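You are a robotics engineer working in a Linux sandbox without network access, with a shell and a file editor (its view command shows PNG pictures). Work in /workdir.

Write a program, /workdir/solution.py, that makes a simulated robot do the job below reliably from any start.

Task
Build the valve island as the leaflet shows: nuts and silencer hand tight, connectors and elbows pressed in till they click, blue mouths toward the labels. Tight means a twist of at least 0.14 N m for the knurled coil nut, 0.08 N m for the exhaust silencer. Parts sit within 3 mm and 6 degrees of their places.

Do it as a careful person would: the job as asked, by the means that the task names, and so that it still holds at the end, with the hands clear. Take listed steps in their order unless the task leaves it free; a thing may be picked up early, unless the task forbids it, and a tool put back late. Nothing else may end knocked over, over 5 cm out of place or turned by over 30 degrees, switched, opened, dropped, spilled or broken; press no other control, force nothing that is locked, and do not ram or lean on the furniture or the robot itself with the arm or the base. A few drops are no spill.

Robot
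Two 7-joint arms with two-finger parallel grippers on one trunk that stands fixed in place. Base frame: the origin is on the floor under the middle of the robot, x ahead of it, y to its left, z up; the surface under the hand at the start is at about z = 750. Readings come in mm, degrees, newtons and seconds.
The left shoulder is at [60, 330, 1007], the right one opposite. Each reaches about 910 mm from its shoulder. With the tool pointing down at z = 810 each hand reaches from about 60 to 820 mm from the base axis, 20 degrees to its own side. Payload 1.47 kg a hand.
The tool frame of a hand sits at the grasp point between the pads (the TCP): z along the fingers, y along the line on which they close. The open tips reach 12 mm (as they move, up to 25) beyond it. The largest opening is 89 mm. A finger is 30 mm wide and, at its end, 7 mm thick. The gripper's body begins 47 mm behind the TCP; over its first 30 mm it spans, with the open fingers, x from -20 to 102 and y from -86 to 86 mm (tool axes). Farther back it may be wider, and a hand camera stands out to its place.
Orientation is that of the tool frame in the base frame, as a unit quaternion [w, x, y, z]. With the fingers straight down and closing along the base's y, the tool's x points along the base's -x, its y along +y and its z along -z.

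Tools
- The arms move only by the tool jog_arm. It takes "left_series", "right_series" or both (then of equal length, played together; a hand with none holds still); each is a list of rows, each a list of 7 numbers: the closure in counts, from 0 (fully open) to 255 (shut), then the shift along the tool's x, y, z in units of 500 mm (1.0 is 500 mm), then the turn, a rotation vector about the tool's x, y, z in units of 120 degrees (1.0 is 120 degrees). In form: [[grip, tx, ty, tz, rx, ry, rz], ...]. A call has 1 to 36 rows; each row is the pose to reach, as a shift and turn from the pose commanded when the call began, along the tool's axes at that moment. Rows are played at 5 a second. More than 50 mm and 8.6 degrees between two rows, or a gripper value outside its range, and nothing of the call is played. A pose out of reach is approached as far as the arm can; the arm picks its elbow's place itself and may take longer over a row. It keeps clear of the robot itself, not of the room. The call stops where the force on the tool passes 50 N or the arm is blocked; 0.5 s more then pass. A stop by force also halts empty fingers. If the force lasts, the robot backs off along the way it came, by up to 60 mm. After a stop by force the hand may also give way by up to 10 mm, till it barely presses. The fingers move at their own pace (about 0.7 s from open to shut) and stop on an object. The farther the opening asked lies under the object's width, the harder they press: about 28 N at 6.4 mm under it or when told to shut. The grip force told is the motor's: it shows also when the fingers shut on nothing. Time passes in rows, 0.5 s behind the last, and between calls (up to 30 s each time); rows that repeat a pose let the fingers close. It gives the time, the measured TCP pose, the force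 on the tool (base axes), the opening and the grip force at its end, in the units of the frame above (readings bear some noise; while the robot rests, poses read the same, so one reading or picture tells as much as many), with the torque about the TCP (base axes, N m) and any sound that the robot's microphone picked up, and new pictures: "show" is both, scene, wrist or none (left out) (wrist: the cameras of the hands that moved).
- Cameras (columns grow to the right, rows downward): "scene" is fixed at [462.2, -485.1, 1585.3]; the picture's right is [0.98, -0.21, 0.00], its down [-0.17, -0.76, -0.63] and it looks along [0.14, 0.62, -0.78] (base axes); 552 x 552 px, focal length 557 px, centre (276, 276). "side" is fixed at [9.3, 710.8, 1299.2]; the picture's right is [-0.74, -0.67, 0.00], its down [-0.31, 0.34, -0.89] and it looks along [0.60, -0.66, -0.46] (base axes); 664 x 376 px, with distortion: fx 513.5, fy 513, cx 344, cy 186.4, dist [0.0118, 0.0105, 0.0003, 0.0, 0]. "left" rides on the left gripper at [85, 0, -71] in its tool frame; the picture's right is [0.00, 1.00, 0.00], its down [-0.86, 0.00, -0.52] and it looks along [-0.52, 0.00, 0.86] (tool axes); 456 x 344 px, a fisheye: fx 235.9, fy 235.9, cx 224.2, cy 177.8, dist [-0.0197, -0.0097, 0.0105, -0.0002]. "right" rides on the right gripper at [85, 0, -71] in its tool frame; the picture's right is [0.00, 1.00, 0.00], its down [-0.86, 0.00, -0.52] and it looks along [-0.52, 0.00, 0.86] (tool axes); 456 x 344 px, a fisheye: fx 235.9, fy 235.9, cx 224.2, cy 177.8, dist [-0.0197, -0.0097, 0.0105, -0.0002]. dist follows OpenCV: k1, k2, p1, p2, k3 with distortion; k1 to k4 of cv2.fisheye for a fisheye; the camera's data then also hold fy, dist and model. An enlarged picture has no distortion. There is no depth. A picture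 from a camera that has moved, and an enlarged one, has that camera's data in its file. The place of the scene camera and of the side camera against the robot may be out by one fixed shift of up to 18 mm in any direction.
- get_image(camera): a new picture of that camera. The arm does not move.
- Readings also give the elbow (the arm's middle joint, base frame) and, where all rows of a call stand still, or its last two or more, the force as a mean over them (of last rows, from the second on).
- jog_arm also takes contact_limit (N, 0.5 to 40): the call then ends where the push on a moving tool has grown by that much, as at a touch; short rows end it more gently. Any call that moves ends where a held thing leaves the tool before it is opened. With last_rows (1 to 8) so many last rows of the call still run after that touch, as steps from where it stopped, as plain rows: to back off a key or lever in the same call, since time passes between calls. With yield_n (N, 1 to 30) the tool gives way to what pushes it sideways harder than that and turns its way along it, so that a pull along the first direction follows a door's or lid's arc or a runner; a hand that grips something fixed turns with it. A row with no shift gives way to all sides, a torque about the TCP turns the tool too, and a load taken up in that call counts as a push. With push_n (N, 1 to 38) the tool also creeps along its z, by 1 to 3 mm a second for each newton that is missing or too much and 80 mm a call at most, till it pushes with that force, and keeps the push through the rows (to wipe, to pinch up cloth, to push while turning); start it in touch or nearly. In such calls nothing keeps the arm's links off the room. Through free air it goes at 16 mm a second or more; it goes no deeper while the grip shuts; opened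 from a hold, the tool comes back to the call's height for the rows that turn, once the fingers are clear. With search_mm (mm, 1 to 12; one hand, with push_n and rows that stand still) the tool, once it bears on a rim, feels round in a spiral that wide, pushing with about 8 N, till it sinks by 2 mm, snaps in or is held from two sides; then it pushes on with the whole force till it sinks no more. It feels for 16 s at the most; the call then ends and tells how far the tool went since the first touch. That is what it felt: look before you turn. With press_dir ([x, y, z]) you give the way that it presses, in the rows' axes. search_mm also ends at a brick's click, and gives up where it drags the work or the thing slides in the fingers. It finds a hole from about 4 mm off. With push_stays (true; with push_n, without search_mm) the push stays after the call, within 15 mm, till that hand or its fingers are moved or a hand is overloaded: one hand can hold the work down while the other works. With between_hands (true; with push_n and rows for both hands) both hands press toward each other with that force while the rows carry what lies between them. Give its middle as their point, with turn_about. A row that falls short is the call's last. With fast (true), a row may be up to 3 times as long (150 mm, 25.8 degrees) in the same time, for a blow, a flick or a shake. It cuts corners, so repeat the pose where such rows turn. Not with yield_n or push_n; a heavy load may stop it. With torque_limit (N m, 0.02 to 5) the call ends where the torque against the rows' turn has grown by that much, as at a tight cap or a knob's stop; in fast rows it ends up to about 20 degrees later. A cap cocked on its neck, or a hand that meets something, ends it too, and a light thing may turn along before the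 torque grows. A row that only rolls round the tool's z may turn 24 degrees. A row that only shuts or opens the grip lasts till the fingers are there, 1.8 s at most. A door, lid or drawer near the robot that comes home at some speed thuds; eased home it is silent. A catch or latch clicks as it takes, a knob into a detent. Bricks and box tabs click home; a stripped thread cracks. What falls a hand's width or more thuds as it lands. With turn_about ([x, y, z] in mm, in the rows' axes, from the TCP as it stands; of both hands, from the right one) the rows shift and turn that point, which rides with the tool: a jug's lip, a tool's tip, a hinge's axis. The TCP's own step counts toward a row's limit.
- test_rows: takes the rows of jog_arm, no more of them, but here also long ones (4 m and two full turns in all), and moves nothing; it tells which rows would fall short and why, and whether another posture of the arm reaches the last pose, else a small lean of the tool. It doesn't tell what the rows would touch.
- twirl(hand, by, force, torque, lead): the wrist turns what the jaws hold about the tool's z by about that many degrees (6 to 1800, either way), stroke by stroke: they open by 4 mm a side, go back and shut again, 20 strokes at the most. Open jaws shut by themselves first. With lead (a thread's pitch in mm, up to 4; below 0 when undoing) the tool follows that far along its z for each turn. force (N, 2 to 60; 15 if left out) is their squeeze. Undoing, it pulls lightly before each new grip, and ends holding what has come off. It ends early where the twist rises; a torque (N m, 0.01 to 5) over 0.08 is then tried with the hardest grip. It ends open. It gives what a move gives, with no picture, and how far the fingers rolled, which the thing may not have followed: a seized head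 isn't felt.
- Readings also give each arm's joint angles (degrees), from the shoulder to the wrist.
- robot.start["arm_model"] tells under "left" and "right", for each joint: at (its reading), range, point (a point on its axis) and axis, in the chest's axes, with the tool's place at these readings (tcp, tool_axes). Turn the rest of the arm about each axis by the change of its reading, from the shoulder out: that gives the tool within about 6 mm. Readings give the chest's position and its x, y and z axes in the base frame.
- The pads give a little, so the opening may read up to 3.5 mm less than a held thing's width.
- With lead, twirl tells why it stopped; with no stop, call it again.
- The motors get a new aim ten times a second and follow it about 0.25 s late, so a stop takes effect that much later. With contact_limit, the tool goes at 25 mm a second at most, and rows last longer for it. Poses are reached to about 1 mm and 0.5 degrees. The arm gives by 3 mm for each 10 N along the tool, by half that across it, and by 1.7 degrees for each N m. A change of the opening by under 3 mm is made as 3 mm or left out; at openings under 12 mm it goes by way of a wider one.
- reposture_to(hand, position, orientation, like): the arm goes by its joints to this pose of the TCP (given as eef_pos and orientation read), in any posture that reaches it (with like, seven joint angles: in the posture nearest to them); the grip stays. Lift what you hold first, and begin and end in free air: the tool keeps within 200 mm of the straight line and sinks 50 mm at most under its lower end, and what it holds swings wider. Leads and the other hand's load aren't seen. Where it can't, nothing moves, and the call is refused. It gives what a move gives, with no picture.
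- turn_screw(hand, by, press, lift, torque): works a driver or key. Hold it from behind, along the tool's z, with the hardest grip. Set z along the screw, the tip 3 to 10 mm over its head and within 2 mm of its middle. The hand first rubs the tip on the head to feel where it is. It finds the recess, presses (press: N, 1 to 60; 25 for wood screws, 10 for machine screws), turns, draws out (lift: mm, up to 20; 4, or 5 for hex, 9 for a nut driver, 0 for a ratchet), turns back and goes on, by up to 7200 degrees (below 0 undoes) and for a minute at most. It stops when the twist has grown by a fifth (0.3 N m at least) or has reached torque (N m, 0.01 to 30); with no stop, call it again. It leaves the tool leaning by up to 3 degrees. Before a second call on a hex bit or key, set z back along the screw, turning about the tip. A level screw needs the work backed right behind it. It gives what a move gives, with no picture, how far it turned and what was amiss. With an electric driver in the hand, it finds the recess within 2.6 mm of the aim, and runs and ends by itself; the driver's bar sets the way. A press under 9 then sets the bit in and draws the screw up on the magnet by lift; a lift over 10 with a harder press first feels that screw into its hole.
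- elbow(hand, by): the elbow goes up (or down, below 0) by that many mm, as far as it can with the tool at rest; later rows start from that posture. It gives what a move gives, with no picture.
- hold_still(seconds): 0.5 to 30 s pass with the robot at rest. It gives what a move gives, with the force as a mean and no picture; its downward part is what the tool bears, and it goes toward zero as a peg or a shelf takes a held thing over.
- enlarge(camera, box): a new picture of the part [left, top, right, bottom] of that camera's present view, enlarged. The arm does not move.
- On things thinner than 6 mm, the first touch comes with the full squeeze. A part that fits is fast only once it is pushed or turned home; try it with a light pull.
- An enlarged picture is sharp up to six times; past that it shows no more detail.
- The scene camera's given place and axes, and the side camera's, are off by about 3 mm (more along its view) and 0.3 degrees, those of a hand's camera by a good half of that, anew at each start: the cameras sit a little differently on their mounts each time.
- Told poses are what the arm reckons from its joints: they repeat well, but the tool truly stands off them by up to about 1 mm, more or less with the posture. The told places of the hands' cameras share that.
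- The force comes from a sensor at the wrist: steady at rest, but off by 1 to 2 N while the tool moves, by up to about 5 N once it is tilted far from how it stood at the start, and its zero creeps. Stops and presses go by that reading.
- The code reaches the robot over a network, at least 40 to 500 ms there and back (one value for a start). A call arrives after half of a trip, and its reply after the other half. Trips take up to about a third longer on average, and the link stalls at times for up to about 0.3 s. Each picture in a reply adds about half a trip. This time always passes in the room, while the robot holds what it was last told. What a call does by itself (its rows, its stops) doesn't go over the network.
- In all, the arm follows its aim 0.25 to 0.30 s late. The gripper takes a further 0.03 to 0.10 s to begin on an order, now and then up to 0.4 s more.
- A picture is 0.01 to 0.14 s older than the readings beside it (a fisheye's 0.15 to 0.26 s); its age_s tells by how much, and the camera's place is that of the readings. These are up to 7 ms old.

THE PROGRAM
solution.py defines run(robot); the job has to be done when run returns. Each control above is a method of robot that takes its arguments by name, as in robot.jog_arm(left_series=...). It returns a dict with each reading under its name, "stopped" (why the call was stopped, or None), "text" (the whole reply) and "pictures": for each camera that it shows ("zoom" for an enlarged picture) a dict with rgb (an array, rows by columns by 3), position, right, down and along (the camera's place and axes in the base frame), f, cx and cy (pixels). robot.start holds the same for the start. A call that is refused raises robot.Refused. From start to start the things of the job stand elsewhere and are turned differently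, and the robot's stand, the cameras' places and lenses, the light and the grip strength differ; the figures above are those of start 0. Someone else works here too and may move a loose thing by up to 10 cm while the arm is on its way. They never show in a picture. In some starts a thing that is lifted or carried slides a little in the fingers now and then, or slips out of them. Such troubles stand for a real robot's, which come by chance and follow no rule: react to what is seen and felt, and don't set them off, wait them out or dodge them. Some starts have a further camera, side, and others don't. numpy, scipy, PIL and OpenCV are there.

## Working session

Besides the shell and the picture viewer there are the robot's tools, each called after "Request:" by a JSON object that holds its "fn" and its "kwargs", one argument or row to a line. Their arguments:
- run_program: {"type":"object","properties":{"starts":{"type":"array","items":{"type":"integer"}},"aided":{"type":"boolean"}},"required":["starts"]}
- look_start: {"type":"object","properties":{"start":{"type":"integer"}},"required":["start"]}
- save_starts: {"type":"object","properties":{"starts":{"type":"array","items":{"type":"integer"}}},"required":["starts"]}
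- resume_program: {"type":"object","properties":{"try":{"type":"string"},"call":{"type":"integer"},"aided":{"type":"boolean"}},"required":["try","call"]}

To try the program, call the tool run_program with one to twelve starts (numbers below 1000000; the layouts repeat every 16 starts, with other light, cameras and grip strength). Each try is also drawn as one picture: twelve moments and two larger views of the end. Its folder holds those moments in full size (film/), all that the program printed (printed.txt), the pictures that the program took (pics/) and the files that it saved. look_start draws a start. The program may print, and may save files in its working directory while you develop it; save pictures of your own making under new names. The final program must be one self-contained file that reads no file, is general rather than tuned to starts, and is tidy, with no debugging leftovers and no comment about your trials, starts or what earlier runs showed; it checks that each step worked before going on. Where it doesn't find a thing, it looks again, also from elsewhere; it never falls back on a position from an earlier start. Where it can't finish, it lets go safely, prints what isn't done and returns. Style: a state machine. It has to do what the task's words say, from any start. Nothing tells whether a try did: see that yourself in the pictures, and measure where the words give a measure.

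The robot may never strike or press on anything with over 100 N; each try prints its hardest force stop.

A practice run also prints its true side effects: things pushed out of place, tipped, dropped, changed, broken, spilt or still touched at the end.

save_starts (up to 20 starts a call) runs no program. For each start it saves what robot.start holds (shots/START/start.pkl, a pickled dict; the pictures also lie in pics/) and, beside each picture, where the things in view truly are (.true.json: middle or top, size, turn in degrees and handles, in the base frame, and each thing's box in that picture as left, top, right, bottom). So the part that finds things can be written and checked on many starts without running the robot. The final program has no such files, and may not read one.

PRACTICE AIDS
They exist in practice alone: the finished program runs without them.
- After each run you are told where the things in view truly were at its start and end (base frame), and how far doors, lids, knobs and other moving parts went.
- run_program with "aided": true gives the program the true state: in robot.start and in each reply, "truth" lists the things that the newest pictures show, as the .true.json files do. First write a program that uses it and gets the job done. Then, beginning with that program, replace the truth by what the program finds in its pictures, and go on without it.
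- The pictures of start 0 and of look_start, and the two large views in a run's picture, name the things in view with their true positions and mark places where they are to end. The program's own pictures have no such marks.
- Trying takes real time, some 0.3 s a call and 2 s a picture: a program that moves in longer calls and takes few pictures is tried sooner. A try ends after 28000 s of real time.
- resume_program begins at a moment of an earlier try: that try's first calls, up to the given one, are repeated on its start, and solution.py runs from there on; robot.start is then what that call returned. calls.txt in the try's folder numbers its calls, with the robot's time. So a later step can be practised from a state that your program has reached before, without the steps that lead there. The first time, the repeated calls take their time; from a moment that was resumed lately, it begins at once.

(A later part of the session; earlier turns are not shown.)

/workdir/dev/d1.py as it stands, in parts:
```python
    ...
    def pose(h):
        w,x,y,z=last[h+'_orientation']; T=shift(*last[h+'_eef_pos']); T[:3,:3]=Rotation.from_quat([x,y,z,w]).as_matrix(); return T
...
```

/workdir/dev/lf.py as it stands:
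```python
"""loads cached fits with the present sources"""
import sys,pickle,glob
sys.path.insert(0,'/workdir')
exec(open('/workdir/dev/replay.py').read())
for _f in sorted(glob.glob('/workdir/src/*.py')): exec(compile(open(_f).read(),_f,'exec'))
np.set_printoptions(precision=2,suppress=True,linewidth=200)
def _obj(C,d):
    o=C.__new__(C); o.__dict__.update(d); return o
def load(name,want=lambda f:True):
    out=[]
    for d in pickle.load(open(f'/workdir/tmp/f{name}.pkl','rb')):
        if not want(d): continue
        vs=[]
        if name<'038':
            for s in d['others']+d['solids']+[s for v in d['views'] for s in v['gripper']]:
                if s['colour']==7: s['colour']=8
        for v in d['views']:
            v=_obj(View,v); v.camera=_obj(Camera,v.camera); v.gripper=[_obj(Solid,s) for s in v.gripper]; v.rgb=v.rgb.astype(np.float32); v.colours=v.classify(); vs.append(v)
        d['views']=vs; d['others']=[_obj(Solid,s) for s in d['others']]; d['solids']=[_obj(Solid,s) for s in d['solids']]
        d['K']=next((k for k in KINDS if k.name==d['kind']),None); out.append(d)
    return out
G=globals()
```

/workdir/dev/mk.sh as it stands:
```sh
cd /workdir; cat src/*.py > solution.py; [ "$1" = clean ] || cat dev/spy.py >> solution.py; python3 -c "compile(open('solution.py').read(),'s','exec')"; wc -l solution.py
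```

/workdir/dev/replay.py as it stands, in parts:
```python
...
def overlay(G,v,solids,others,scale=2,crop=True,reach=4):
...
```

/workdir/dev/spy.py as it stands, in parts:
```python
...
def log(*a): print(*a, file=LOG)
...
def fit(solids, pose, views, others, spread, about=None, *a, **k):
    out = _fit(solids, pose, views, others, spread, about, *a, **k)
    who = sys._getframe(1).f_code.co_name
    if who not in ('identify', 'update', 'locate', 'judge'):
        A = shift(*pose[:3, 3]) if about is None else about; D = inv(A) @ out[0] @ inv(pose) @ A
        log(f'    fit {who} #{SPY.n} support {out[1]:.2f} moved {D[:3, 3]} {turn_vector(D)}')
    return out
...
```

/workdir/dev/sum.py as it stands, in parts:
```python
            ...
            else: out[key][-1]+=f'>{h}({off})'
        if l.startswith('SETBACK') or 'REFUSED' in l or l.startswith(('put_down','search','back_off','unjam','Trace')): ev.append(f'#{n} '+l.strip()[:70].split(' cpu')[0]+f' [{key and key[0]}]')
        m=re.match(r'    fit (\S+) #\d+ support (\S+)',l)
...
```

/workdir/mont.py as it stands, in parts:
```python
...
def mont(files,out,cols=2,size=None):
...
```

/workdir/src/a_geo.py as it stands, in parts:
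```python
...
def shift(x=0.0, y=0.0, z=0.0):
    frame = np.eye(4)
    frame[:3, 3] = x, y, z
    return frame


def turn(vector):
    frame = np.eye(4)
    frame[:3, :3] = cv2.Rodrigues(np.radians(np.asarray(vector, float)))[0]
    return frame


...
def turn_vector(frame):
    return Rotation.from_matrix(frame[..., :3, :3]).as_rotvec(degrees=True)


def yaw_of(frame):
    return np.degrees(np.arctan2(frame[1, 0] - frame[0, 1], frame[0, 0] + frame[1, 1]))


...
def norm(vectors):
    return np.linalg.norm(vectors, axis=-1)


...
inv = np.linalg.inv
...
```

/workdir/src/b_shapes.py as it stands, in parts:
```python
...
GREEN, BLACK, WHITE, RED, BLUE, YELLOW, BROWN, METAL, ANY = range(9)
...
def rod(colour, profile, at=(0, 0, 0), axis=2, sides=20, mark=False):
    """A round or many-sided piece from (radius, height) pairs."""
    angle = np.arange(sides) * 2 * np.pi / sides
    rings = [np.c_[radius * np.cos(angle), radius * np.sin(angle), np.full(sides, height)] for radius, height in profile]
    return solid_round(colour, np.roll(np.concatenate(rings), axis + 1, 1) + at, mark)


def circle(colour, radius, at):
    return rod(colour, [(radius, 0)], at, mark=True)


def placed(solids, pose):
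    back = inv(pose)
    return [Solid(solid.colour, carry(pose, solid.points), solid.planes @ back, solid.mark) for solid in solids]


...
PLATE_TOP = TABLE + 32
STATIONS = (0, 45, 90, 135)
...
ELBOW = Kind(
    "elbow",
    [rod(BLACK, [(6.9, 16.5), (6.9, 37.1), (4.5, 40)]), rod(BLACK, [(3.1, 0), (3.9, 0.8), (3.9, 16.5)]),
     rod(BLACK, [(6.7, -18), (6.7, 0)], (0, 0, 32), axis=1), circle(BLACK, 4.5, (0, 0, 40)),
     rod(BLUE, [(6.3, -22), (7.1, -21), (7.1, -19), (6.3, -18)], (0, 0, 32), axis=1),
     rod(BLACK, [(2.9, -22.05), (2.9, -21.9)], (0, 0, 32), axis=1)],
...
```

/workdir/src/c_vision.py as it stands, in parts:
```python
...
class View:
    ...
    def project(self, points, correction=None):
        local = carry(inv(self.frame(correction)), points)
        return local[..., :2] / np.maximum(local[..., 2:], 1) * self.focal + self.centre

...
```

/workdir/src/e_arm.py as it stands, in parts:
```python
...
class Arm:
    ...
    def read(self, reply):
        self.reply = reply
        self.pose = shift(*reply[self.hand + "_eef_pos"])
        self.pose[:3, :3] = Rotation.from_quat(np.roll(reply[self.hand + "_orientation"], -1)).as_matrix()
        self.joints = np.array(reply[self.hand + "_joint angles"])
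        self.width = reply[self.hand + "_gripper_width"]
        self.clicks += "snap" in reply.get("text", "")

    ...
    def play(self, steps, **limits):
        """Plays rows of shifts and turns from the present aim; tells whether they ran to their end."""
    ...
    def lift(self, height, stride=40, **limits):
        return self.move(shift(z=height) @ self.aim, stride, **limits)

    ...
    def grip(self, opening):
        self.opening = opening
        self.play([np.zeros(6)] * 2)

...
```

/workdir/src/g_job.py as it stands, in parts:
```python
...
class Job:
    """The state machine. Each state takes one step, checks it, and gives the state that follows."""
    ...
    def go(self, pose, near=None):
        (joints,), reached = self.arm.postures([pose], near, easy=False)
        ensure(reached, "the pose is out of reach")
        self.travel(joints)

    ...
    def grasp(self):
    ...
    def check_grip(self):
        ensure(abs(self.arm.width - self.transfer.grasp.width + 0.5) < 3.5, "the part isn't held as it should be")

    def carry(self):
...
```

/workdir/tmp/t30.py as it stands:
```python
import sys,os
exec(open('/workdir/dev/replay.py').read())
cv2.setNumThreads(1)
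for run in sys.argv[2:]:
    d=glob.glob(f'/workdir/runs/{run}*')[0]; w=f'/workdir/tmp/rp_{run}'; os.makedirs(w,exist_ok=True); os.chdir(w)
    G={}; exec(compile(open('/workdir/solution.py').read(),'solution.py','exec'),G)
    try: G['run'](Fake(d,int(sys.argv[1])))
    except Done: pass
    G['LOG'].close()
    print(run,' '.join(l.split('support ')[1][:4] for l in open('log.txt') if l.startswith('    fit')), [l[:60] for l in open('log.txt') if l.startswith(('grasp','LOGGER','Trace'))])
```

View /workdir/tmp/m.png

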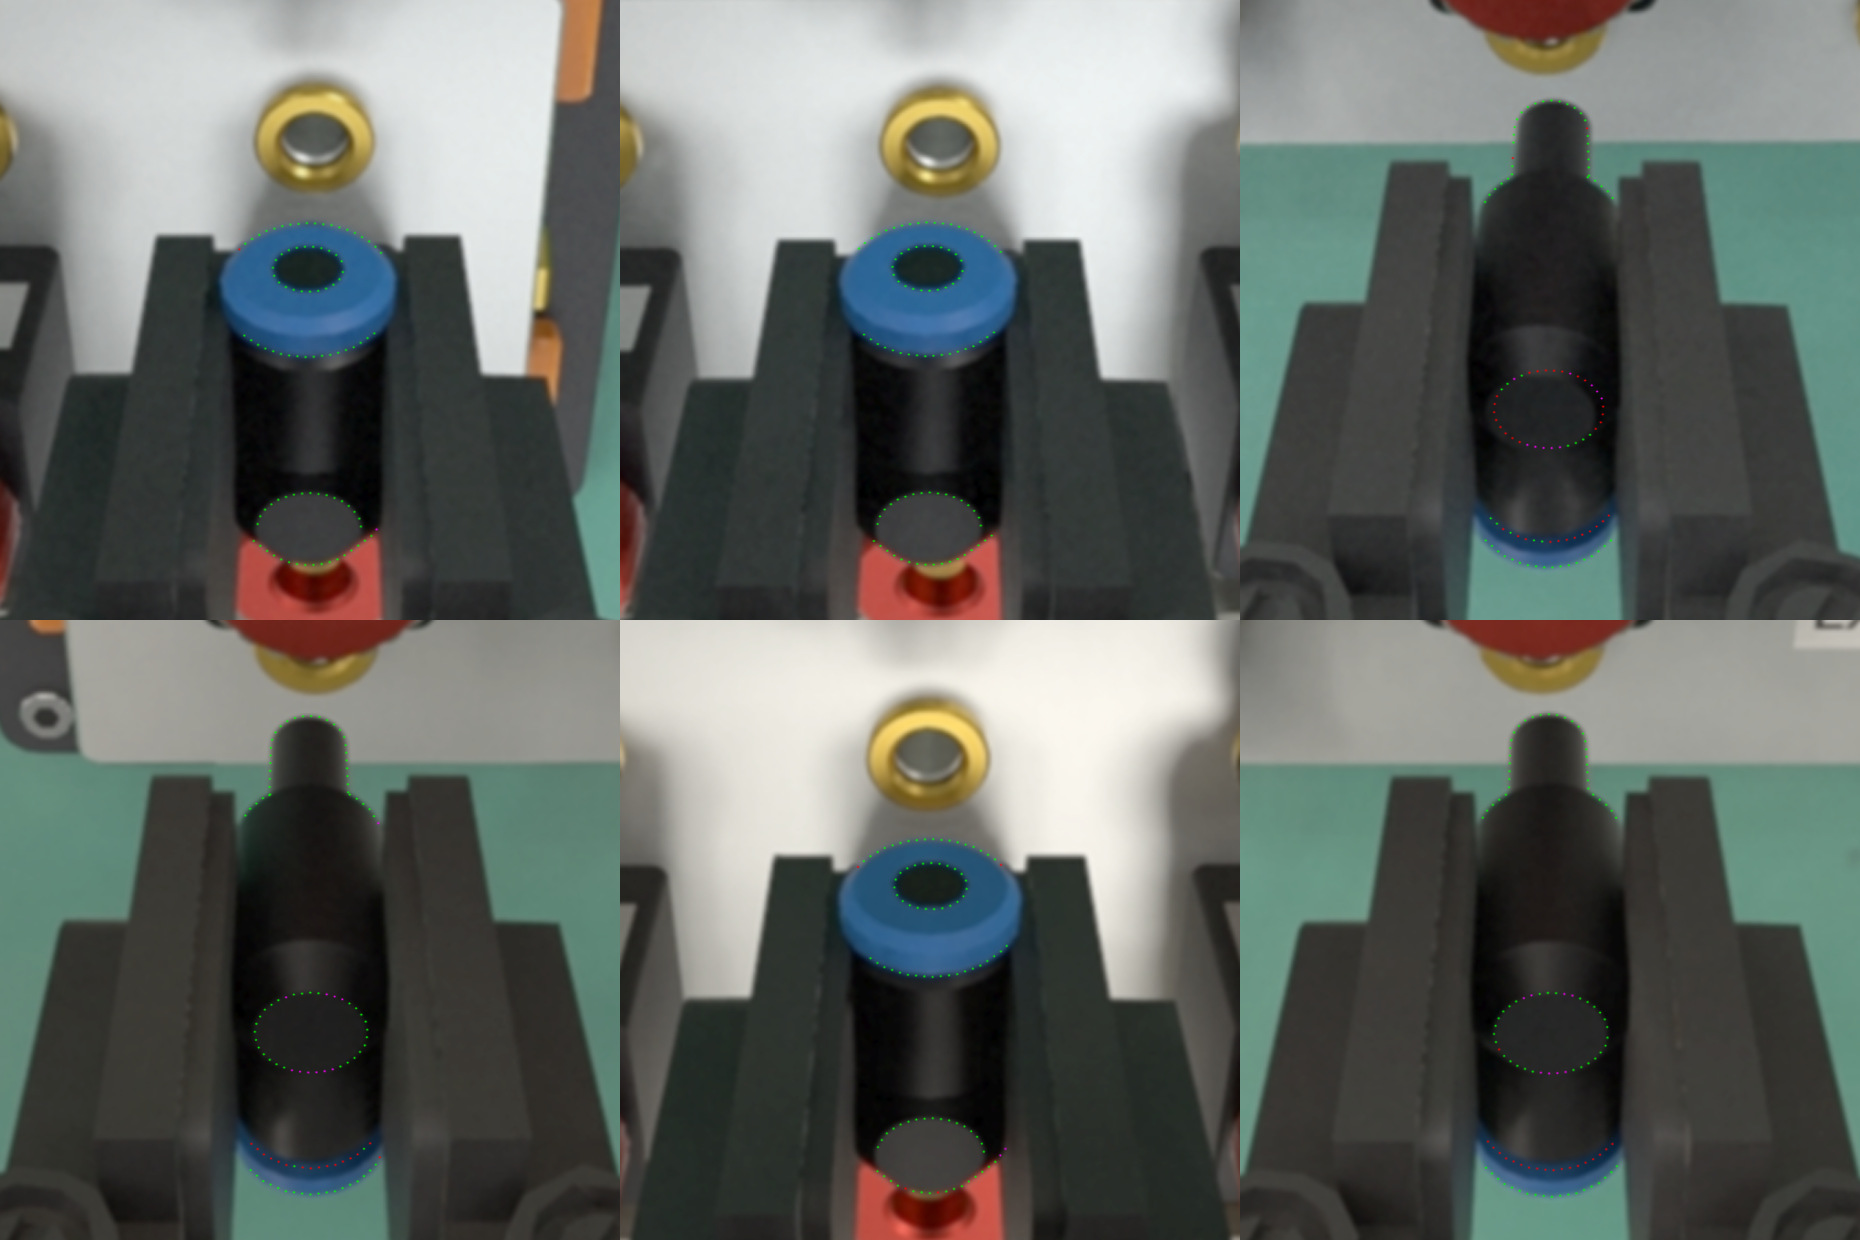

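```bash
cd /workdir && cat > tmp/t34.py <<'EOF'
exec(open('/workdir/dev/lf.py').read())
ims=[]
for run in ('041_start145','041_start159','039_start116','039_start124'):
  A=load(run,lambda d:(d['who']=='measure_hold' and d['kind']=='elbow' and d['place']=='seat') or (d['who']=='measure_seat' and d['place']=='seat' and sum(d['filled'])>=13))
  for d in [d for d in A if d['who']=='measure_hold']:
    v=d['views'][0]; pose=d['out'][0]; s=[e for e in A if e['n']==d['n'] and e['who']=='measure_seat'][0]; M=s['out'][0]; k=sum(d['filled'])-13
    side=np.sign(carry(inv(pose),v.eye)[1])
    p2,su=fit(ELBOW.solids,pose,[v],d['others'],(1,1,2,0,0,0),pose,(1.5,1,1)); 
    p3,su=fit(ELBOW.solids,pose,[v],d['others'],(1,1,.2,3,0,0),pose@shift(z=30),(1.5,1,1)); 
    port=[rod(YELLOW,[(7.5,0),(7.5,2.7),(7.2,3)],(STATIONS[k],-32,0)),circle(YELLOW,4.2,(STATIONS[k],-32,3))]
    oth=[o for o in placed([b.__class__(**{q:w for q,w in b.__dict__.items() if q in('colour','points','planes','mark')}) for b in s['solids']],M) if norm(o.middle-carry(M,[STATIONS[k],-32,2]))>3]
    m2,sm=fit(port,M,s['views'],oth,(1,1,0,0,0,0),M@shift(STATIONS[k],-32),(1.5,1,1))
    print(run[-3:],d['n'],side,'z free',(inv(pose)@p2)[:3,3],'pitch free',turn_vector(inv(pose)@p3)[0].round(1),'port',(inv(M)@m2)[:3,3],round(sm,2),'Mz',round(M[2,3],1))
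    if side<0:
        im=overlay(G,s['views'][0],placed(port,M),oth,8,crop=False); c=(v.project(carry(M,[STATIONS[k],-32,2]))+.5)*8
        ims.append(cv2.getRectSubPix(im,(500,500),tuple(map(float,c))))
mont(ims[:8],'/workdir/tmp/m.png',4,400)
EOF
python3 tmp/t34.py
```

```text
145 794 -1.0 z free [ 0.02  0.19 -0.2 ] pitch free -0.1 port [-0.13 -0.36  0.  ] 0.73 Mz 781.3
145 858 -1.0 z free [ 0.02  0.08 -0.08] pitch free 0.5 port [-0.06 -0.48  0.  ] 0.81 Mz 781.6
145 918 1.0 z free [-0.03 -0.31 -0.3 ] pitch free 0.9 port [-0.03  0.28  0.  ] 0.81 Mz 781.3
145 977 -1.0 z free [ 0.03 -0.61  0.71] pitch free 1.8 port [-0.07 -0.23  0.  ] 0.78 Mz 781.7
159 686 1.0 z free [-0.01 -0.07 -0.07] pitch free -0.2 port [-0.03  0.13  0.  ] 0.87 Mz 781.7
159 744 1.0 z free [-0.01 -0.3  -0.32] pitch free -0.4 port [0.04 0.22 0.  ] 0.86 Mz 781.5
159 806 -1.0 z free [ 0.02  0.09 -0.11] pitch free 0.9 port [ 0.03 -0.57  0.  ] 0.87 Mz 781.5
159 863 1.0 z free [-0.   -0.11 -0.11] pitch free 0.2 port [0.05 0.29 0.  ] 0.81 Mz 781.7
116 718 -1.0 z free [ 0.02  0.1  -0.11] pitch free 0.3 port [-0.05 -0.41  0.  ] 0.87 Mz 781.6
116 760 -1.0 z free [ 0.01 -0.18  0.2 ] pitch free 0.5 port [-0.08 -0.24  0.  ] 0.83 Mz 781.9
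116 820 -1.0 z free [ 0.01  0.16 -0.17] pitch free 0.5 port [-0.07 -0.63  0.  ] 0.84 Mz 781.7
116 880 -1.0 z free [ 0.01  0.07 -0.08] pitch free 0.7 port [-0.13 -0.67  0.  ] 0.83 Mz 781.7
124 704 -1.0 z free [-0.01 -0.02  0.01] pitch free -0.3 port [-0.12 -0.08  0.  ] 0.7 Mz 781.7
124 746 -1.0 z free [-0.01  0.34 -0.28] pitch free -0.7 port [-0.13 -0.15  0.  ] 0.72 Mz 781.4
124 794 1.0 z free [ 0.01 -0.26 -0.36] pitch free -0.1 port [0.03 0.06 0.  ] 0.79 Mz 781.8
124 859 1.0 z free [-0.01 -0.34 -0.52] pitch free 0.0 port [0.01 0.14 0.  ] 0.74 Mz 781.8
```

View /workdir/tmp/m.png

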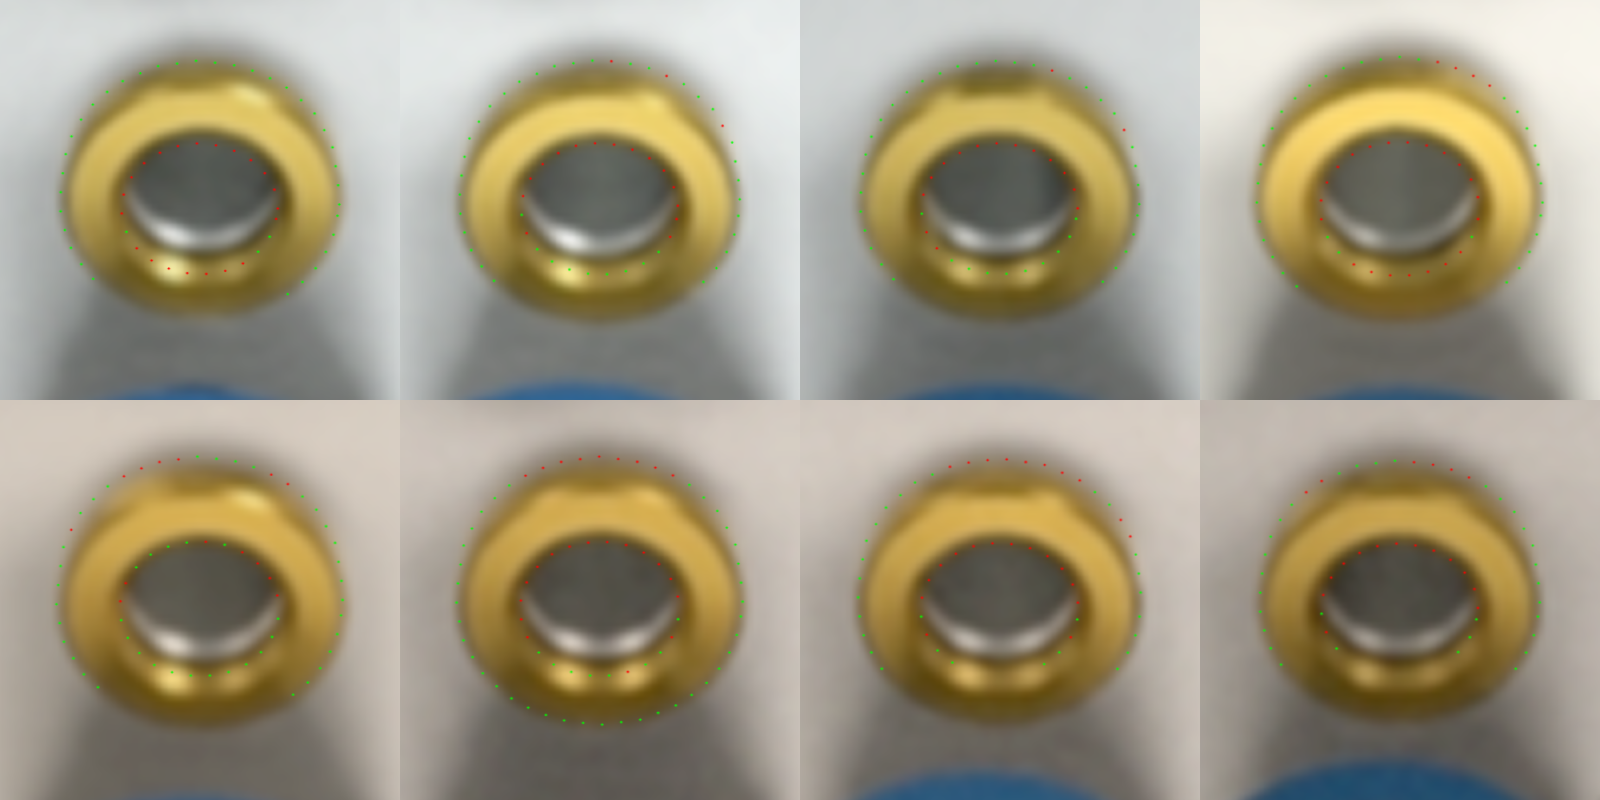

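```bash
cd /workdir && cat > dev/inject.py <<'EOF'

# ---- practice only: my own faults, to exercise the recovery
_PLANS = {(512, 162): [('nut', 2), ('elbow', 2)]}
_carry, _fasten = Job.carry, Job.fasten
_seen, _forced, _plan, _rng = collections.Counter(), set(), [], None
def carry_(self):
    global _rng
    t, arm, W = self.transfer, self.arm, self.world
    if _rng is None:
        seed = int(self.robot.start['pictures']['left']['rgb'].sum() % 1000); _rng = np.random.default_rng(seed)
        _plan.extend(PLANS[int(np.argmin([norm(np.array(k) - self.robot.start['left_eef_pos'][:2]) for k in KEYS]))]); log('INJECT plan', _plan)
    if t.place == 'seat':
        _seen[t.part.kind.name] += 1
        if (t.part.kind.name, _seen[t.part.kind.name]) in _plan:
            spot = carry(W.manifold, [_rng.uniform(-15, 190), _rng.uniform(-40, 40), 0])
            goal = shift(*spot[:2], PLATE_TOP + _rng.uniform(62, 75)) @ turn(yaw_of(t.goal) * Z)
            self.go(goal @ inv(t.held), t.goal_joints); way = inv(arm.aim)[:3, :3] @ np.r_[_rng.uniform(-8, 8, 2), 0]
            arm.opening = t.grasp.opening + 8; arm.play([np.r_[way * k, 0, 0, 0] for k in (1, 2, 3)]); arm.lift(20); arm.grip(0)
            log('INJECT dropped', t.part.kind.name, spot); self.check_grip()
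    return _carry(self)
def fasten_(self):
    kind = self.slot.kind
    if kind.name not in _forced:
        _forced.add(kind.name); log('INJECT unjam'); return self.unjam
    return _fasten(self)
carry_.__name__, fasten_.__name__ = 'carry', 'fasten'
Job.carry, Job.fasten = carry_, fasten_
PLANS = [[('nut', 2), ('elbow', 2), ('connector', 3)], [('coil', 3), ('connector', 2), ('nut', 4)], [('silencer', 1), ('connector', 4), ('elbow', 1)], [('nut', 3), ('elbow', 4), ('coil', 2)]]
EOF
python3 - <<'EOF'
import pickle
for s in (6,22,10,26,0,16,8,24,5,21):
    d=pickle.load(open(f'/workdir/shots/{s}/start.pkl','rb')); print(s,d['left_eef_pos'],d['right_eef_pos'])
EOF
```

```text
6 [381.2, 262.8, 1086.9] [391.0, -26.3, 1082.4]
22 [472.8, 314.5, 1008.2] [525.9, -86.9, 1008.1]
10 [422.1, 189.6, 1006.0] [442.0, -137.7, 1032.0]
26 [433.8, 161.6, 1064.3] [415.8, -203.1, 1089.6]
0 [393.2, 244.0, 1095.0] [370.7, -125.8, 1080.3]
16 [472.0, 272.4, 1018.9] [440.7, -141.3, 1012.5]
8 [448.3, 115.3, 1054.5] [400.4, -231.8, 1068.7]
24 [451.2, 102.1, 1009.1] [459.2, -278.3, 1001.0]
5 [434.6, 158.7, 1054.0] [517.6, -239.3, 1000.5]
21 [381.0, 89.5, 1099.7] [355.9, -163.9, 1094.0]
```

```bash
cd /workdir && python3 - <<'EOF'
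s=open('dev/inject.py').read()
a=s.index("        _plan.extend"); z=s.index("\n",a)
s=s[:a]+"        _plan.extend((str(k), 1 if k == 'silencer' else int(_rng.integers(2, 5))) for k in _rng.choice(['coil', 'nut', 'silencer', 'connector', 'elbow'], 3, False, [.15, .25, .1, .25, .25])); log('INJECT plan', _plan)"+s[z:]
s=s[:s.index("PLANS = [[")].replace("_PLANS = {(512, 162): [('nut', 2), ('elbow', 2)]}\n","")
open('dev/inject.py','w').write(s)
EOF
sed -i "s/'back_off','unjam'/'back_off','unjam','INJECT d','shove','look_closer','LOGGER'/; s/ev\[:14\]/ev[:30]/" dev/sum.py
sh dev/mk.sh && cat dev/inject.py >> solution.py && python3 tmp/t30.py 92 041_start159; tail -12 tmp/rp_041_start159/log.txt | cut -c1-200
```

```text
1994 solution.py
unjam: the part isn't held as it should be
           ~~~~~~~~~^^^^^^^^^^^^^^^^^^^^^^^^^^^^^^^^^^^^^^^^^^^^^^
  File "solution.py", line 1000, in move
    return self.play([way * min(row / count, 1) for row in range(1, count + 2)], **limits)
           ~~~~~~~~~^^^^^^^^^^^^^^^^^^^^^^^^^^^^^^^^^^^^^^^^^^^^^^^^^^^^^^^^^^^^^^^^^^^^^^
  File "solution.py", line 985, in play
    self.read(self.robot.jog_arm(**{self.hand + "_series": rows}, **limits))
              ~~~~~~~~~~~~~~~~~~^^^^^^^^^^^^^^^^^^^^^^^^^^^^^^^^^^^^^^^^^^^
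  File "solution.py", line 1948, in call
    log(f"    #{s.n} {name[:3]} {h[0]} t{r['time']:.0f} r{time.time()-t0:.0f} {np.array(r[h+'_eef_pos'])} F{r[h+'_force']} M{r[h+'_wrist_torque'][2]} w{r[h+'_gripper_width']}/{r[h+'_gripper_force']} J
                                         ~^^^^^^^^
KeyError: 'time'

Traceback (most recent call last):
  File "/workdir/tmp/t30.py", line 7, in <module>
    try: G['run'](Fake(d,int(sys.argv[1])))
         ~~~~~~~~^^^^^^^^^^^^^^^^^^^^^^^^^^
  File "solution.py", line 1992, in run
    try: JOB.run()
         ~~~~~~~^^
  File "solution.py", line 1436, in run
    state = state()
  File "solution.py", line 2013, in carry_
    return _carry(self)
  File "solution.py", line 1981, in state
    try: nxt = old(self)
               ~~~^^^^^^
  File "solution.py", line 1676, in carry
    self.go(transfer.tool_over_goal(transfer.hover), transfer.goal_joints)
    ~~~~~~~^^^^^^^^^^^^^^^^^^^^^^^^^^^^^^^^^^^^^^^^^^^^^^^^^^^^^^^^^^^^^^^
  File "solution.py", line 1469, in go
    self.travel(joints)
    ~~~~~~~~~~~^^^^^^^^
  File "solution.py", line 1463, in travel
    ensure((rise < 1 or arm.lift(rise)) and all(map(arm.swing, stops)) and (sink < 1 or arm.lift(-sink)),
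                        ~~~~~~~~^^^^^^
  File "solution.py", line 1013, in lift
    return self.move(shift(z=height) @ self.aim, stride, **limits)
           ~~~~~~~~~^^^^^^^^^^^^^^^^^^^^^^^^^^^^^^^^^^^^^^^^^^^^^^
  File "solution.py", line 1000, in move
    return self.play([way * min(row / count, 1) for row in range(1, count + 2)], **limits)
           ~~~~~~~~~^^^^^^^^^^^^^^^^^^^^^^^^^^^^^^^^^^^^^^^^^^^^^^^^^^^^^^^^^^^^^^^^^^^^^^
  File "solution.py", line 985, in play
    self.read(self.robot.jog_arm(**{self.hand + "_series": rows}, **limits))
              ~~~~~~~~~~~~~~~~~~^^^^^^^^^^^^^^^^^^^^^^^^^^^^^^^^^^^^^^^^^^^
  File "solution.py", line 1948, in call
    log(f"    #{s.n} {name[:3]} {h[0]} t{r['time']:.0f} r{time.time()-t0:.0f} {np.array(r[h+'_eef_pos'])} F{r[h+'_force']} M{r[h+'_wrist_torque'][2]} w{r[h+'_gripper_width']}/{r[h+'_gripper_force']} J{np.round(r[h+'_joint angles']).astype(int).tolist()}",
                                         ~^^^^^^^^
KeyError: 'time'
```

Request:
{"fn": "run_program", "kwargs": {
  "starts": [134,138,128,136],
  "aided": true
}}

```text
start 134: the program ran to its end; ended at 1592 s after 869 calls; force stops 0; side effects: none; picture: runs/042_start134/film.png
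truly, at the start (base frame, mm): valve coil middle [707.0, 233.0, 765.0], turned 31.0 degrees; valve coil middle [398.0, 377.0, 765.0], turned 133.0 degrees; valve coil middle [654.0, 416.0, 765.0], turned -92.0 degrees; valve coil middle [497.0, 321.0, 765.0], turned -67.0 degrees; knurled coil nut middle [396.0, 8.0, 756.0], turned 139.0 degrees; knurled coil nut middle [399.0, 180.0, 756.0], turned -107.0 degrees; knurled coil nut middle [647.0, 355.0, 756.0], turned 106.0 degrees; knurled coil nut middle [546.0, 381.0, 756.0], turned -36.0 degrees; coil connector middle [732.0, 27.0, 761.0], turned -96.0 degrees; coil connector middle [405.0, 82.0, 761.0], turned 114.0 degrees; coil connector middle [737.0, -258.0, 761.0], turned 137.0 degrees; coil connector middle [745.0, -82.0, 761.0], turned 171.0 degrees; air elbow middle [674.0, 147.0, 757.0], turned 94.0 degrees; air elbow middle [495.0, -176.0, 757.0], turned -135.0 degrees; air elbow middle [438.0, -249.0, 757.0], turned -2.0 degrees; air elbow middle [607.0, -147.0, 757.0], turned -162.0 degrees
truly, at the end (base frame, mm): valve coil middle [577.0, 162.0, 797.0], turned -91.0 degrees; valve coil middle [577.0, 27.0, 797.0], turned -90.0 degrees; valve coil middle [577.0, 72.0, 797.0], turned -91.0 degrees; valve coil middle [577.0, 117.0, 797.0], turned -91.0 degrees; knurled coil nut middle [562.0, 162.0, 818.0], turned 178.0 degrees; knurled coil nut middle [562.0, 117.0, 818.0], turned -102.0 degrees; knurled coil nut middle [562.0, 72.0, 818.0], turned 90.0 degrees; knurled coil nut middle [562.0, 27.0, 818.0], turned -53.0 degrees; coil connector middle [732.0, 27.0, 761.0], turned -96.0 degrees; coil connector middle [593.0, 161.0, 808.0], turned 89.0 degrees; coil connector middle [593.0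, 117.0, 807.0], turned -90.0 degrees; coil connector middle [745.0, -82.0, 761.0], turned 171.0 degrees; air elbow middle [674.0, 147.0, 757.0], turned 94.0 degrees; air elbow middle [495.0, -176.0, 757.0], turned -135.0 degrees; air elbow middle [438.0, -249.0, 757.0], turned -2.0 degrees; air elbow middle [607.0, -147.0, 757.0], turned -162.0 degrees
carry: the part isn't held as it should be
carry: the part isn't held as it should be
Not done: connector not in place, connector not in place, elbow not in place, elbow not in place, elbow not in place, elbow not in place

start 138: the program ran to its end; ended at 2532 s after 1293 calls; force stops 0; side effects: none; picture: runs/042_start138/film.png
truly, at the start (base frame, mm): valve coil middle [369.0, 92.0, 765.0], turned -103.0 degrees; valve coil middle [608.0, 240.0, 765.0], turned 74.0 degrees; valve coil middle [392.0, -20.0, 765.0], turned 170.0 degrees; valve coil middle [300.0, 157.0, 765.0], turned 65.0 degrees; knurled coil nut middle [435.0, 64.0, 756.0], turned -63.0 degrees; knurled coil nut middle [455.0, -44.0, 756.0], turned 32.0 degrees; knurled coil nut middle [652.0, 183.0, 756.0], turned -169.0 degrees; knurled coil nut middle [687.0, 112.0, 756.0], turned -25.0 degrees; coil connector middle [499.0, -188.0, 761.0], turned -135.0 degrees; coil connector middle [400.0, -173.0, 761.0], turned 118.0 degrees; coil connector middle [750.0, -63.0, 761.0], turned 87.0 degrees; coil connector middle [599.0, -343.0, 761.0], turned -96.0 degrees; air elbow middle [743.0, 44.0, 757.0], turned 170.0 degrees; air elbow middle [473.0, -269.0, 757.0], turned 84.0 degrees; air elbow middle [461.0, -124.0, 757.0], turned -149.0 degrees; air elbow middle [643.0, -184.0, 757.0], turned 164.0 degrees
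truly, at the end (base frame, mm): valve coil middle [577.0, -28.0, 797.0], turned -90.0 degrees; valve coil middle [577.0, 17.0, 797.0], turned -90.0 degrees; valve coil middle [577.0, 62.0, 797.0], turned -90.0 degrees; valve coil middle [577.0, -73.0, 797.0], turned -90.0 degrees; knurled coil nut middle [562.0, 17.0, 818.0], turned 128.0 degrees; knurled coil nut middle [562.0, 62.0, 818.0], turned 152.0 degrees; knurled coil nut middle [562.0, -73.0, 818.0], turned 159.0 degrees; knurled coil nut middle [562.0, -28.0, 818.0], turned -56.0 degrees; coil connector middle [593.0, -73.0, 807.0], turned 90.0 degrees; coil connector middle [593.0, 62.0, 807.0], turned -90.0 degrees; coil connector middle [593.0, -28.0, 807.0], turned -90.0 degrees; coil connector middle [593.0, 17.0, 808.0], turned 90.0 degrees; air elbow middle [523.0, 62.0, 789.0], turned -90.0 degrees; air elbow middle [523.0, 17.0, 789.0], turned -90.0 degrees; air elbow middle [523.0, -73.0, 789.0], turned -90.0 degrees; air elbow middle [523.0, -28.0, 789.0], turned -90.0 degrees
carry: the part isn't held as it should be
carry: the part isn't held as it should be
carry: the part isn't held as it should be
The valve island is built.

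start 128: the program ran to its end; ended at 2389 s after 1316 calls; force stops 0; side effects: none; picture: runs/042_start128/film.png
truly, at the start (base frame, mm): valve coil middle [671.0, 461.0, 765.0], turned 94.0 degrees; valve coil middle [722.0, 268.0, 765.0], turned -139.0 degrees; valve coil middle [426.0, 273.0, 765.0], turned 159.0 degrees; valve coil middle [732.0, 150.0, 765.0], turned 128.0 degrees; knurled coil nut middle [708.0, 362.0, 756.0], turned 56.0 degrees; knurled coil nut middle [506.0, 284.0, 756.0], turned 112.0 degrees; knurled coil nut middle [571.0, 400.0, 756.0], turned -64.0 degrees; knurled coil nut middle [775.0, 356.0, 756.0], turned -43.0 degrees; coil connector middle [459.0, 109.0, 761.0], turned -14.0 degrees; coil connector middle [808.0, -161.0, 761.0], turned -31.0 degrees; coil connector middle [588.0, -63.0, 761.0], turned -158.0 degrees; coil connector middle [668.0, -83.0, 761.0], turned -165.0 degrees; air elbow middle [522.0, -215.0, 757.0], turned 4.0 degrees; air elbow middle [803.0, 131.0, 757.0], turned 22.0 degrees; air elbow middle [597.0, -198.0, 757.0], turned 107.0 degrees; air elbow middle [576.0, -127.0, 757.0], turned -45.0 degrees
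truly, at the end (base frame, mm): valve coil middle [627.0, 122.0, 797.0], turned -90.0 degrees; valve coil middle [628.0, 167.0, 797.0], turned -90.0 degrees; valve coil middle [627.0, 77.0, 797.0], turned -90.0 degrees; valve coil middle [628.0, 212.0, 797.0], turned -91.0 degrees; knurled coil nut middle [613.0, 212.0, 818.0], turned -146.0 degrees; knurled coil nut middle [612.0, 77.0, 818.0], turned 163.0 degrees; knurled coil nut middle [612.0, 167.0, 818.0], turned -82.0 degrees; knurled coil nut middle [612.0, 122.0, 818.0], turned -37.0 degrees; coil connector middle [643.0, 122.0, 807.0], turned -90.0 degrees; coil connector middle [643.0, 77.0, 807.0], turned 90.0 degrees; coil connector middle [644.0, 167.0, 807.0], turned 90.0 degrees; coil connector middle [644.0, 212.0, 807.0], turned 88.0 degrees; air elbow middle [573.0, 122.0, 789.0], turned -89.0 degrees; air elbow middle [573.0, 212.0, 789.0], turned -90.0 degrees; air elbow middle [573.0, 167.0, 789.0], turned -90.0 degrees; air elbow middle [573.0, 77.0, 789.0], turned -90.0 degrees
carry: the part isn't held as it should be
carry: the arm was stopped on its way
carry: the part isn't held as it should be
carry: the part isn't held as it should be
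The valve island is built.

start 136: the program ran to its end; ended at 1298 s after 839 calls; force stops 0; side effects: none; picture: runs/042_start136/film.png
truly, at the start (base frame, mm): valve coil middle [353.0, -30.0, 765.0], turned -76.0 degrees; valve coil middle [494.0, 202.0, 765.0], turned 93.0 degrees; valve coil middle [664.0, 249.0, 765.0], turned -159.0 degrees; valve coil middle [399.0, 269.0, 765.0], turned 136.0 degrees; knurled coil nut middle [431.0, 85.0, 756.0], turned 18.0 degrees; knurled coil nut middle [373.0, -101.0, 756.0], turned 133.0 degrees; knurled coil nut middle [598.0, 94.0, 756.0], turned 126.0 degrees; knurled coil nut middle [367.0, 58.0, 756.0], turned -125.0 degrees; coil connector middle [528.0, -446.0, 761.0], turned -94.0 degrees; coil connector middle [350.0, -209.0, 761.0], turned 53.0 degrees; coil connector middle [673.0, -96.0, 761.0], turned 154.0 degrees; coil connector middle [768.0, -297.0, 761.0], turned 83.0 degrees; air elbow middle [677.0, -271.0, 757.0], turned -95.0 degrees; air elbow middle [666.0, -29.0, 757.0], turned -6.0 degrees; air elbow middle [531.0, -302.0, 757.0], turned 141.0 degrees; air elbow middle [308.0, -378.0, 757.0], turned -57.0 degrees
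truly, at the end (base frame, mm): valve coil middle [528.0, 12.0, 797.0], turned -91.0 degrees; valve coil middle [527.0, -33.0, 797.0], turned -91.0 degrees; valve coil middle [527.0, -78.0, 797.0], turned -90.0 degrees; valve coil middle [527.0, -123.0, 797.0], turned -90.0 degrees; knurled coil nut middle [512.0, -33.0, 818.0], turned 35.0 degrees; knurled coil nut middle [512.0, 12.0, 818.0], turned 148.0 degrees; knurled coil nut middle [512.0, -78.0, 818.0], turned 91.0 degrees; knurled coil nut middle [519.0, -32.0, 831.0], turned -108.0 degrees; coil connector middle [528.0, -446.0, 761.0], turned -94.0 degrees; coil connector middle [350.0, -209.0, 761.0], turned 53.0 degrees; coil connector middle [673.0, -96.0, 761.0], turned 154.0 degrees; coil connector middle [768.0, -297.0, 761.0], turned 83.0 degrees; air elbow middle [677.0, -271.0, 757.0], turned -95.0 degrees; air elbow middle [666.0, -29.0, 757.0], turned -6.0 degrees; air elbow middle [531.0, -302.0, 757.0], turned 141.0 degrees; air elbow middle [308.0, -378.0, 757.0], turned -57.0 degrees
carry: the part isn't held as it should be
Not done: nut not in place, silencer not in place, connector not in place, connector not in place, connector not in place, connector not in place, elbow not in place, elbow not in place, elbow not in place, elbow not in place
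```

```bash
cd /workdir && python3 dev/sum.py 042 | cut -c1-420
```

```text
042_start128 ["END t2389 cpu197 calls 1316 real {'reposture_to': 671, 'hold_still': 317, 'enlarge': 311, 'jog_arm': 2262, 'jog_arm+search': 367}"] The valve island is built.
    coil seat l26.3>-0.6(-0.,1.) l-0.3 l0.3 l-0.5 | coil table 1 | nut seat l6.2 l6.1 l6.4 l6.6 | nut table 1 | sile table 1 | sile hole l0.5 | sile seat r3.6 | conn table 9 | conn seat l5.7 l6.1 l6.1 l5.8 | elbo hole l0.4 r-0.3 l0.1 r-0.1 r1.5 | elbo seat l14.1>1.3(-0.8,0.9) l14.3>11.4(-7.4,-1.4)>11.0(-5.2,6.8) l14.5>1.2(-0.2,-0.1) r14.0>1.1(-2.,0.6) r14.1>1.4(-0.5,-0.3)
    min support {'calibrate_came': 0.85, 'calibrate': 0.92, 'measure_hold': 0.21, 'measure_seat': 0.38, 'sits_well': 0.72, 'align': 0.84, 'review': 0.82} reach 43 grasp 39
    #88 unjam t175 [coil]
    #127 INJECT dropped coil [594.4 214.3 782. ] [coil]
    #128 search t242 [coil]
    #261 unjam t477 [nut]
    #560 unjam t1017 [silencer]
    #630 SETBACK carry the arm was stopped on its way [connector]
    #632 search t1150 [connector]
    #721 unjam t1310 [connector]
    #780 INJECT dropped connector [581.5 215.9 782. ] [connector]
    #781 search t1406 [connector]
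    #1026 unjam t1830 [elbow]
    #1070 INJECT dropped elbow [586.4 116.6 782. ] [elbow]
    #1071 search t1903 [elbow]
    #1165 back_off t2095 [elbow]
    #1222 shove t2212 [elbow]
    #1241 shove t2254 [elbow]
042_start134 ["END t1592 cpu149 calls 869 real {'reposture_to': 452, 'hold_still': 185, 'enlarge': 196, 'jog_arm': 1460, 'jog_arm+search': 41}"] Not done: connector not in place, connector not in place, elbow not in place, elbow not in place, elbow not in place, elbow not in place
    coil seat l26.2>-1.0(-1.2,0.3) l26.7>-0.2(-0.8,0.4) l-0.7 l-0.1 | coil table 2 | nut seat l6.5 l6.9 l6.2 l6.2 | sile hole l1.7 l0.9 | sile table 1 | sile seat r4.0 | conn table 2 | conn seat l5.9 l6.0
    min support {'calibrate_came': 0.83, 'calibrate': 0.84, 'measure_hold': 0.61, 'measure_seat': 0.4, 'sits_well': 0.62, 'align': 0.97} reach 41 grasp 20
    #88 unjam t161 [coil]
    #131 INJECT dropped coil [550.8 104.6 782. ] [coil]
    #132 search t241 [coil]
    #280 unjam t522 [nut]
    #548 INJECT dropped silencer [561.4  39.8 782. ] [silencer]
    #549 search t1020 [silencer]
    #655 unjam t1192 [silencer]
    #729 unjam t1325 [connector]
042_start136 ["END t1298 cpu172 calls 839 real {'reposture_to': 494, 'hold_still': 268, 'enlarge': 284, 'jog_arm': 806}"] Not done: nut not in place, silencer not in place, connector not in place, connector not in place, connector not in place, connector not in place, elb
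    coil seat r-0.3 r-0.4 l-0.2 l-0.2 | nut seat l5.8 l6.2 l6.2
    min support {'calibrate_came': 0.85, 'calibrate': 0.9, 'measure_hold': 0.8, 'measure_seat': 0.69, 'sits_well': 0.78} reach 9 grasp 8
    #86 unjam t149 [coil]
    #131 look_closer t231 [coil]
    #180 unjam t306 [nut]
    #364 INJECT dropped nut [518.7 -32.3 782. ] [nut]
    #365 search t628 [nut]
    #417 search t707 [nut]
    #458 search t763 [nut]
    #500 search t823 [nut]
    #542 search t884 [nut]
    #584 search t942 [nut]
    #626 search t1004 [nut]
    #668 search t1061 [nut]
    #710 search t1116 [nut]
    #752 search t1172 [nut]
    #794 search t1232 [nut]
042_start138 ["END t2532 cpu278 calls 1293 real {'reposture_to': 675, 'hold_still': 354, 'enlarge': 334, 'jog_arm': 2556, 'jog_arm+search': 100}"] The valve island is built.
    coil seat r26.7>-0.1(-0.9,-0.7) l0.2 r-0.2 r-0.1 | nut seat r6.2 l6.8 l6.6 l6.2 | nut table 1 | sile hole r-0.1 | sile seat r3.3 | conn table 7 | conn seat l5.9 r5.9 r6.4 r6.0 | elbo hole r0.3 r4.7>-1.8(-1.5,-1.) l0.6 r0.1 r-0.2 | elbo seat r14.9>1.6(-0.8,-0.1) r14.8>1.3(-0.3,-0.1) r14.2>1.2(-0.6,-0.) r15.8>1.4(-0.7,-0.7) | elbo table 4
    min support {'calibrate_came': 0.86, 'calibrate': 0.89, 'measure_hold': 0.63, 'measure_seat': 0.39, 'sits_well': 0.71, 'align': 0.92, 'review': 0.82} reach 45 grasp 38
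    #87 unjam t192 [coil]
    #170 unjam t350 [nut]
    #233 INJECT dropped nut [592.7 -51.6 782. ] [nut]
    #234 search t471 [nut]
    #291 shove t572 [nut]
    #310 shove t627 [nut]
    #562 unjam t1124 [silencer]
    #635 unjam t1264 [connector]
    #797 INJECT dropped connector [534.2 -50.2 782. ] [connector]
    #798 search t1562 [connector]
    #929 unjam t1795 [elbow]
    #993 INJECT dropped elbow [593.1 -48.3 782. ] [elbow]
    #994 search t1911 [elbow]
    #1174 shove t2282 [elbow]
    #1207 shove t2364 [elbow]
```

```bash
cd /workdir && for s in 134 136; do echo == $s; tac runs/042_start$s/log.txt | sed '/INJECT dropped/q' | tac | grep -v '^    #' | cut -c1-420 | head -24; done
```

```text
== 134
INJECT dropped silencer [561.4  39.8 782. ]
recover t1018 cpu112  
search t1020 cpu112  
    [561.4 161.7 782. ] [680.4   6.8 772. ] [('elbow', [494, -175, 757]), ('elbow', [436, -249, 757]), ('connector', [731, 28, 761]), ('connector', [745, -81, 761]), ('connector', [736, -257, 761]), ('connector', [404, 82, 761]), ('elbow', [606, -145, 757]), ('elbow', [673, 146, 757]), ('silencer', [648, 113, 758])] riddles []
choose t1099 cpu120  
reach t1099 cpu121 left silencer [647.8 112.6 758. ] up[1. 0. 0.] -> table [ 516.9 -110.2  758. ] pen118 
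grasp t1110 cpu121 left silencer [647.  114.3 758. ] up[1. 0. 0.] -> table [ 516.9 -110.2  758. ] pen118 
carry t1119 cpu121  
align t1124 cpu121  
     goal [ 516.9 -110.2  758. ] 30.0
lower t1126 cpu121  
    height -0.5 off [ 0.6 -0.7]
release t1132 cpu121  
choose t1135 cpu121  
reach t1135 cpu121 left silencer [ 500. -120.  758.] up[1. 0. 0.] -> hole [ 680.5 -160.7  764.7] pen0 
grasp t1139 cpu122 left silencer [ 501.2 -120.8  758. ] up[1. 0. 0.] -> hole [ 680.5 -160.7  764.7] pen0 
carry t1148 cpu122  
align t1153 cpu123  
    fit measure_hold #636 support 0.78 moved [-1.1  0.1 -0. ] [-0.  0. -0.]
    fit <genexpr> #636 support 0.80 moved [-1.1  0.2  0.6] [-0.  -0.2 -0.1]
    fit <genexpr> #636 support 0.78 moved [4.9 0.2 0.7] [ 0.  -0.2 -0.2]
    fit <genexpr> #636 support 0.78 moved [-7.   0.2  0.5] [ 0.  -0.2 -0.1]
    fit <genexpr> #636 support 0.78 moved [-1.   0.2  0.6] [-0.  14.8 -0.1]
    fit <genexpr> #636 support 0.80 moved [-1.1  0.2  0.7] [ -0.  -15.1  -0. ]
== 136
INJECT dropped nut [518.7 -32.3 782. ]
recover t626 cpu45  
search t628 cpu45  
    [513.   12.2 782. ] [ 630.3 -143.   772. ] [('connector', [352, -208, 761]), ('elbow', [308, -378, 757]), ('connector', [674, -97, 761]), ('elbow', [666, -30, 757]), ('connector', [527, -446, 761]), ('elbow', [676, -271, 757]), ('silencer', [621, -390, 758]), ('elbow', [531, -302, 757]), ('connector', [768, -297, 761]), ('elbow*', [183, 133, 765])] riddles []
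choose t707 cpu65  
search t707 cpu65  
    [513.   12.2 782. ] [ 630.3 -143.   772. ] [('connector', [349, -210, 761]), ('elbow', [308, -379, 757]), ('connector', [674, -97, 761]), ('elbow', [666, -30, 757]), ('connector', [527, -447, 761]), ('elbow', [676, -272, 757]), ('silencer', [620, -388, 758]), ('elbow', [531, -302, 757]), ('connector', [768, -298, 761]), ('elbow*', [182, 134, 766])] riddles []
choose t763 cpu75  
search t763 cpu75  
    [513.   12.2 782. ] [ 630.3 -143.   772. ] [('connector', [350, -210, 761]), ('elbow', [308, -378, 757]), ('connector', [674, -97, 761]), ('elbow', [666, -30, 757]), ('connector', [527, -446, 761]), ('elbow', [676, -271, 757]), ('silencer', [621, -390, 758]), ('elbow', [531, -302, 757]), ('connector', [768, -297, 761]), ('elbow*', [183, 134, 765])] riddles []
choose t823 cpu87  
search t823 cpu87  
    [513.   12.2 782. ] [ 630.3 -143.   772. ] [('connector', [347, -213, 761]), ('elbow', [308, -378, 757]), ('connector', [673, -97, 761]), ('elbow', [666, -30, 757]), ('connector', [527, -447, 761]), ('elbow', [676, -272, 757]), ('silencer', [621, -390, 758]), ('elbow', [531, -303, 757]), ('connector', [768, -297, 761]), ('elbow*', [183, 134, 766])] riddles []
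choose t884 cpu100  
search t884 cpu100  
    [513.   12.2 782. ] [ 630.3 -143.   772. ] [('connector', [349, -210, 761]), ('elbow', [308, -378, 757]), ('connector', [674, -97, 761]), ('elbow', [666, -30, 757]), ('connector', [527, -446, 761]), ('elbow', [676, -272, 757]), ('silencer', [620, -388, 758]), ('elbow', [531, -302, 757]), ('connector', [767, -297, 761]), ('elbow*', [183, 133, 766])] riddles []
choose t942 cpu111  
search t942 cpu111  
    [513.   12.2 782. ] [ 630.3 -143.   772. ] [('connector', [349, -210, 761]), ('elbow', [308, -378, 757]), ('connector', [674, -97, 761]), ('elbow', [666, -30, 757]), ('connector', [527, -446, 761]), ('elbow', [676, -272, 757]), ('silencer', [621, -389, 758]), ('elbow', [531, -302, 757]), ('connector', [767, -298, 761]), ('elbow*', [185, 132, 765])] riddles []
choose t1004 cpu119  
search t1004 cpu119  
    [513.   12.2 782. ] [ 630.3 -143.   772. ] [('connector', [349, -210, 761]), ('elbow', [308, -378, 757]), ('connector', [673, -97, 761]), ('elbow', [666, -30, 757]), ('connector', [527, -446, 761]), ('elbow', [676, -271, 757]), ('silencer', [621, -389, 758]), ('elbow', [531, -302, 757]), ('connector', [768, -297, 761]), ('elbow*', [185, 133, 765])] riddles []
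choose t1061 cpu131  
search t1061 cpu131  
```

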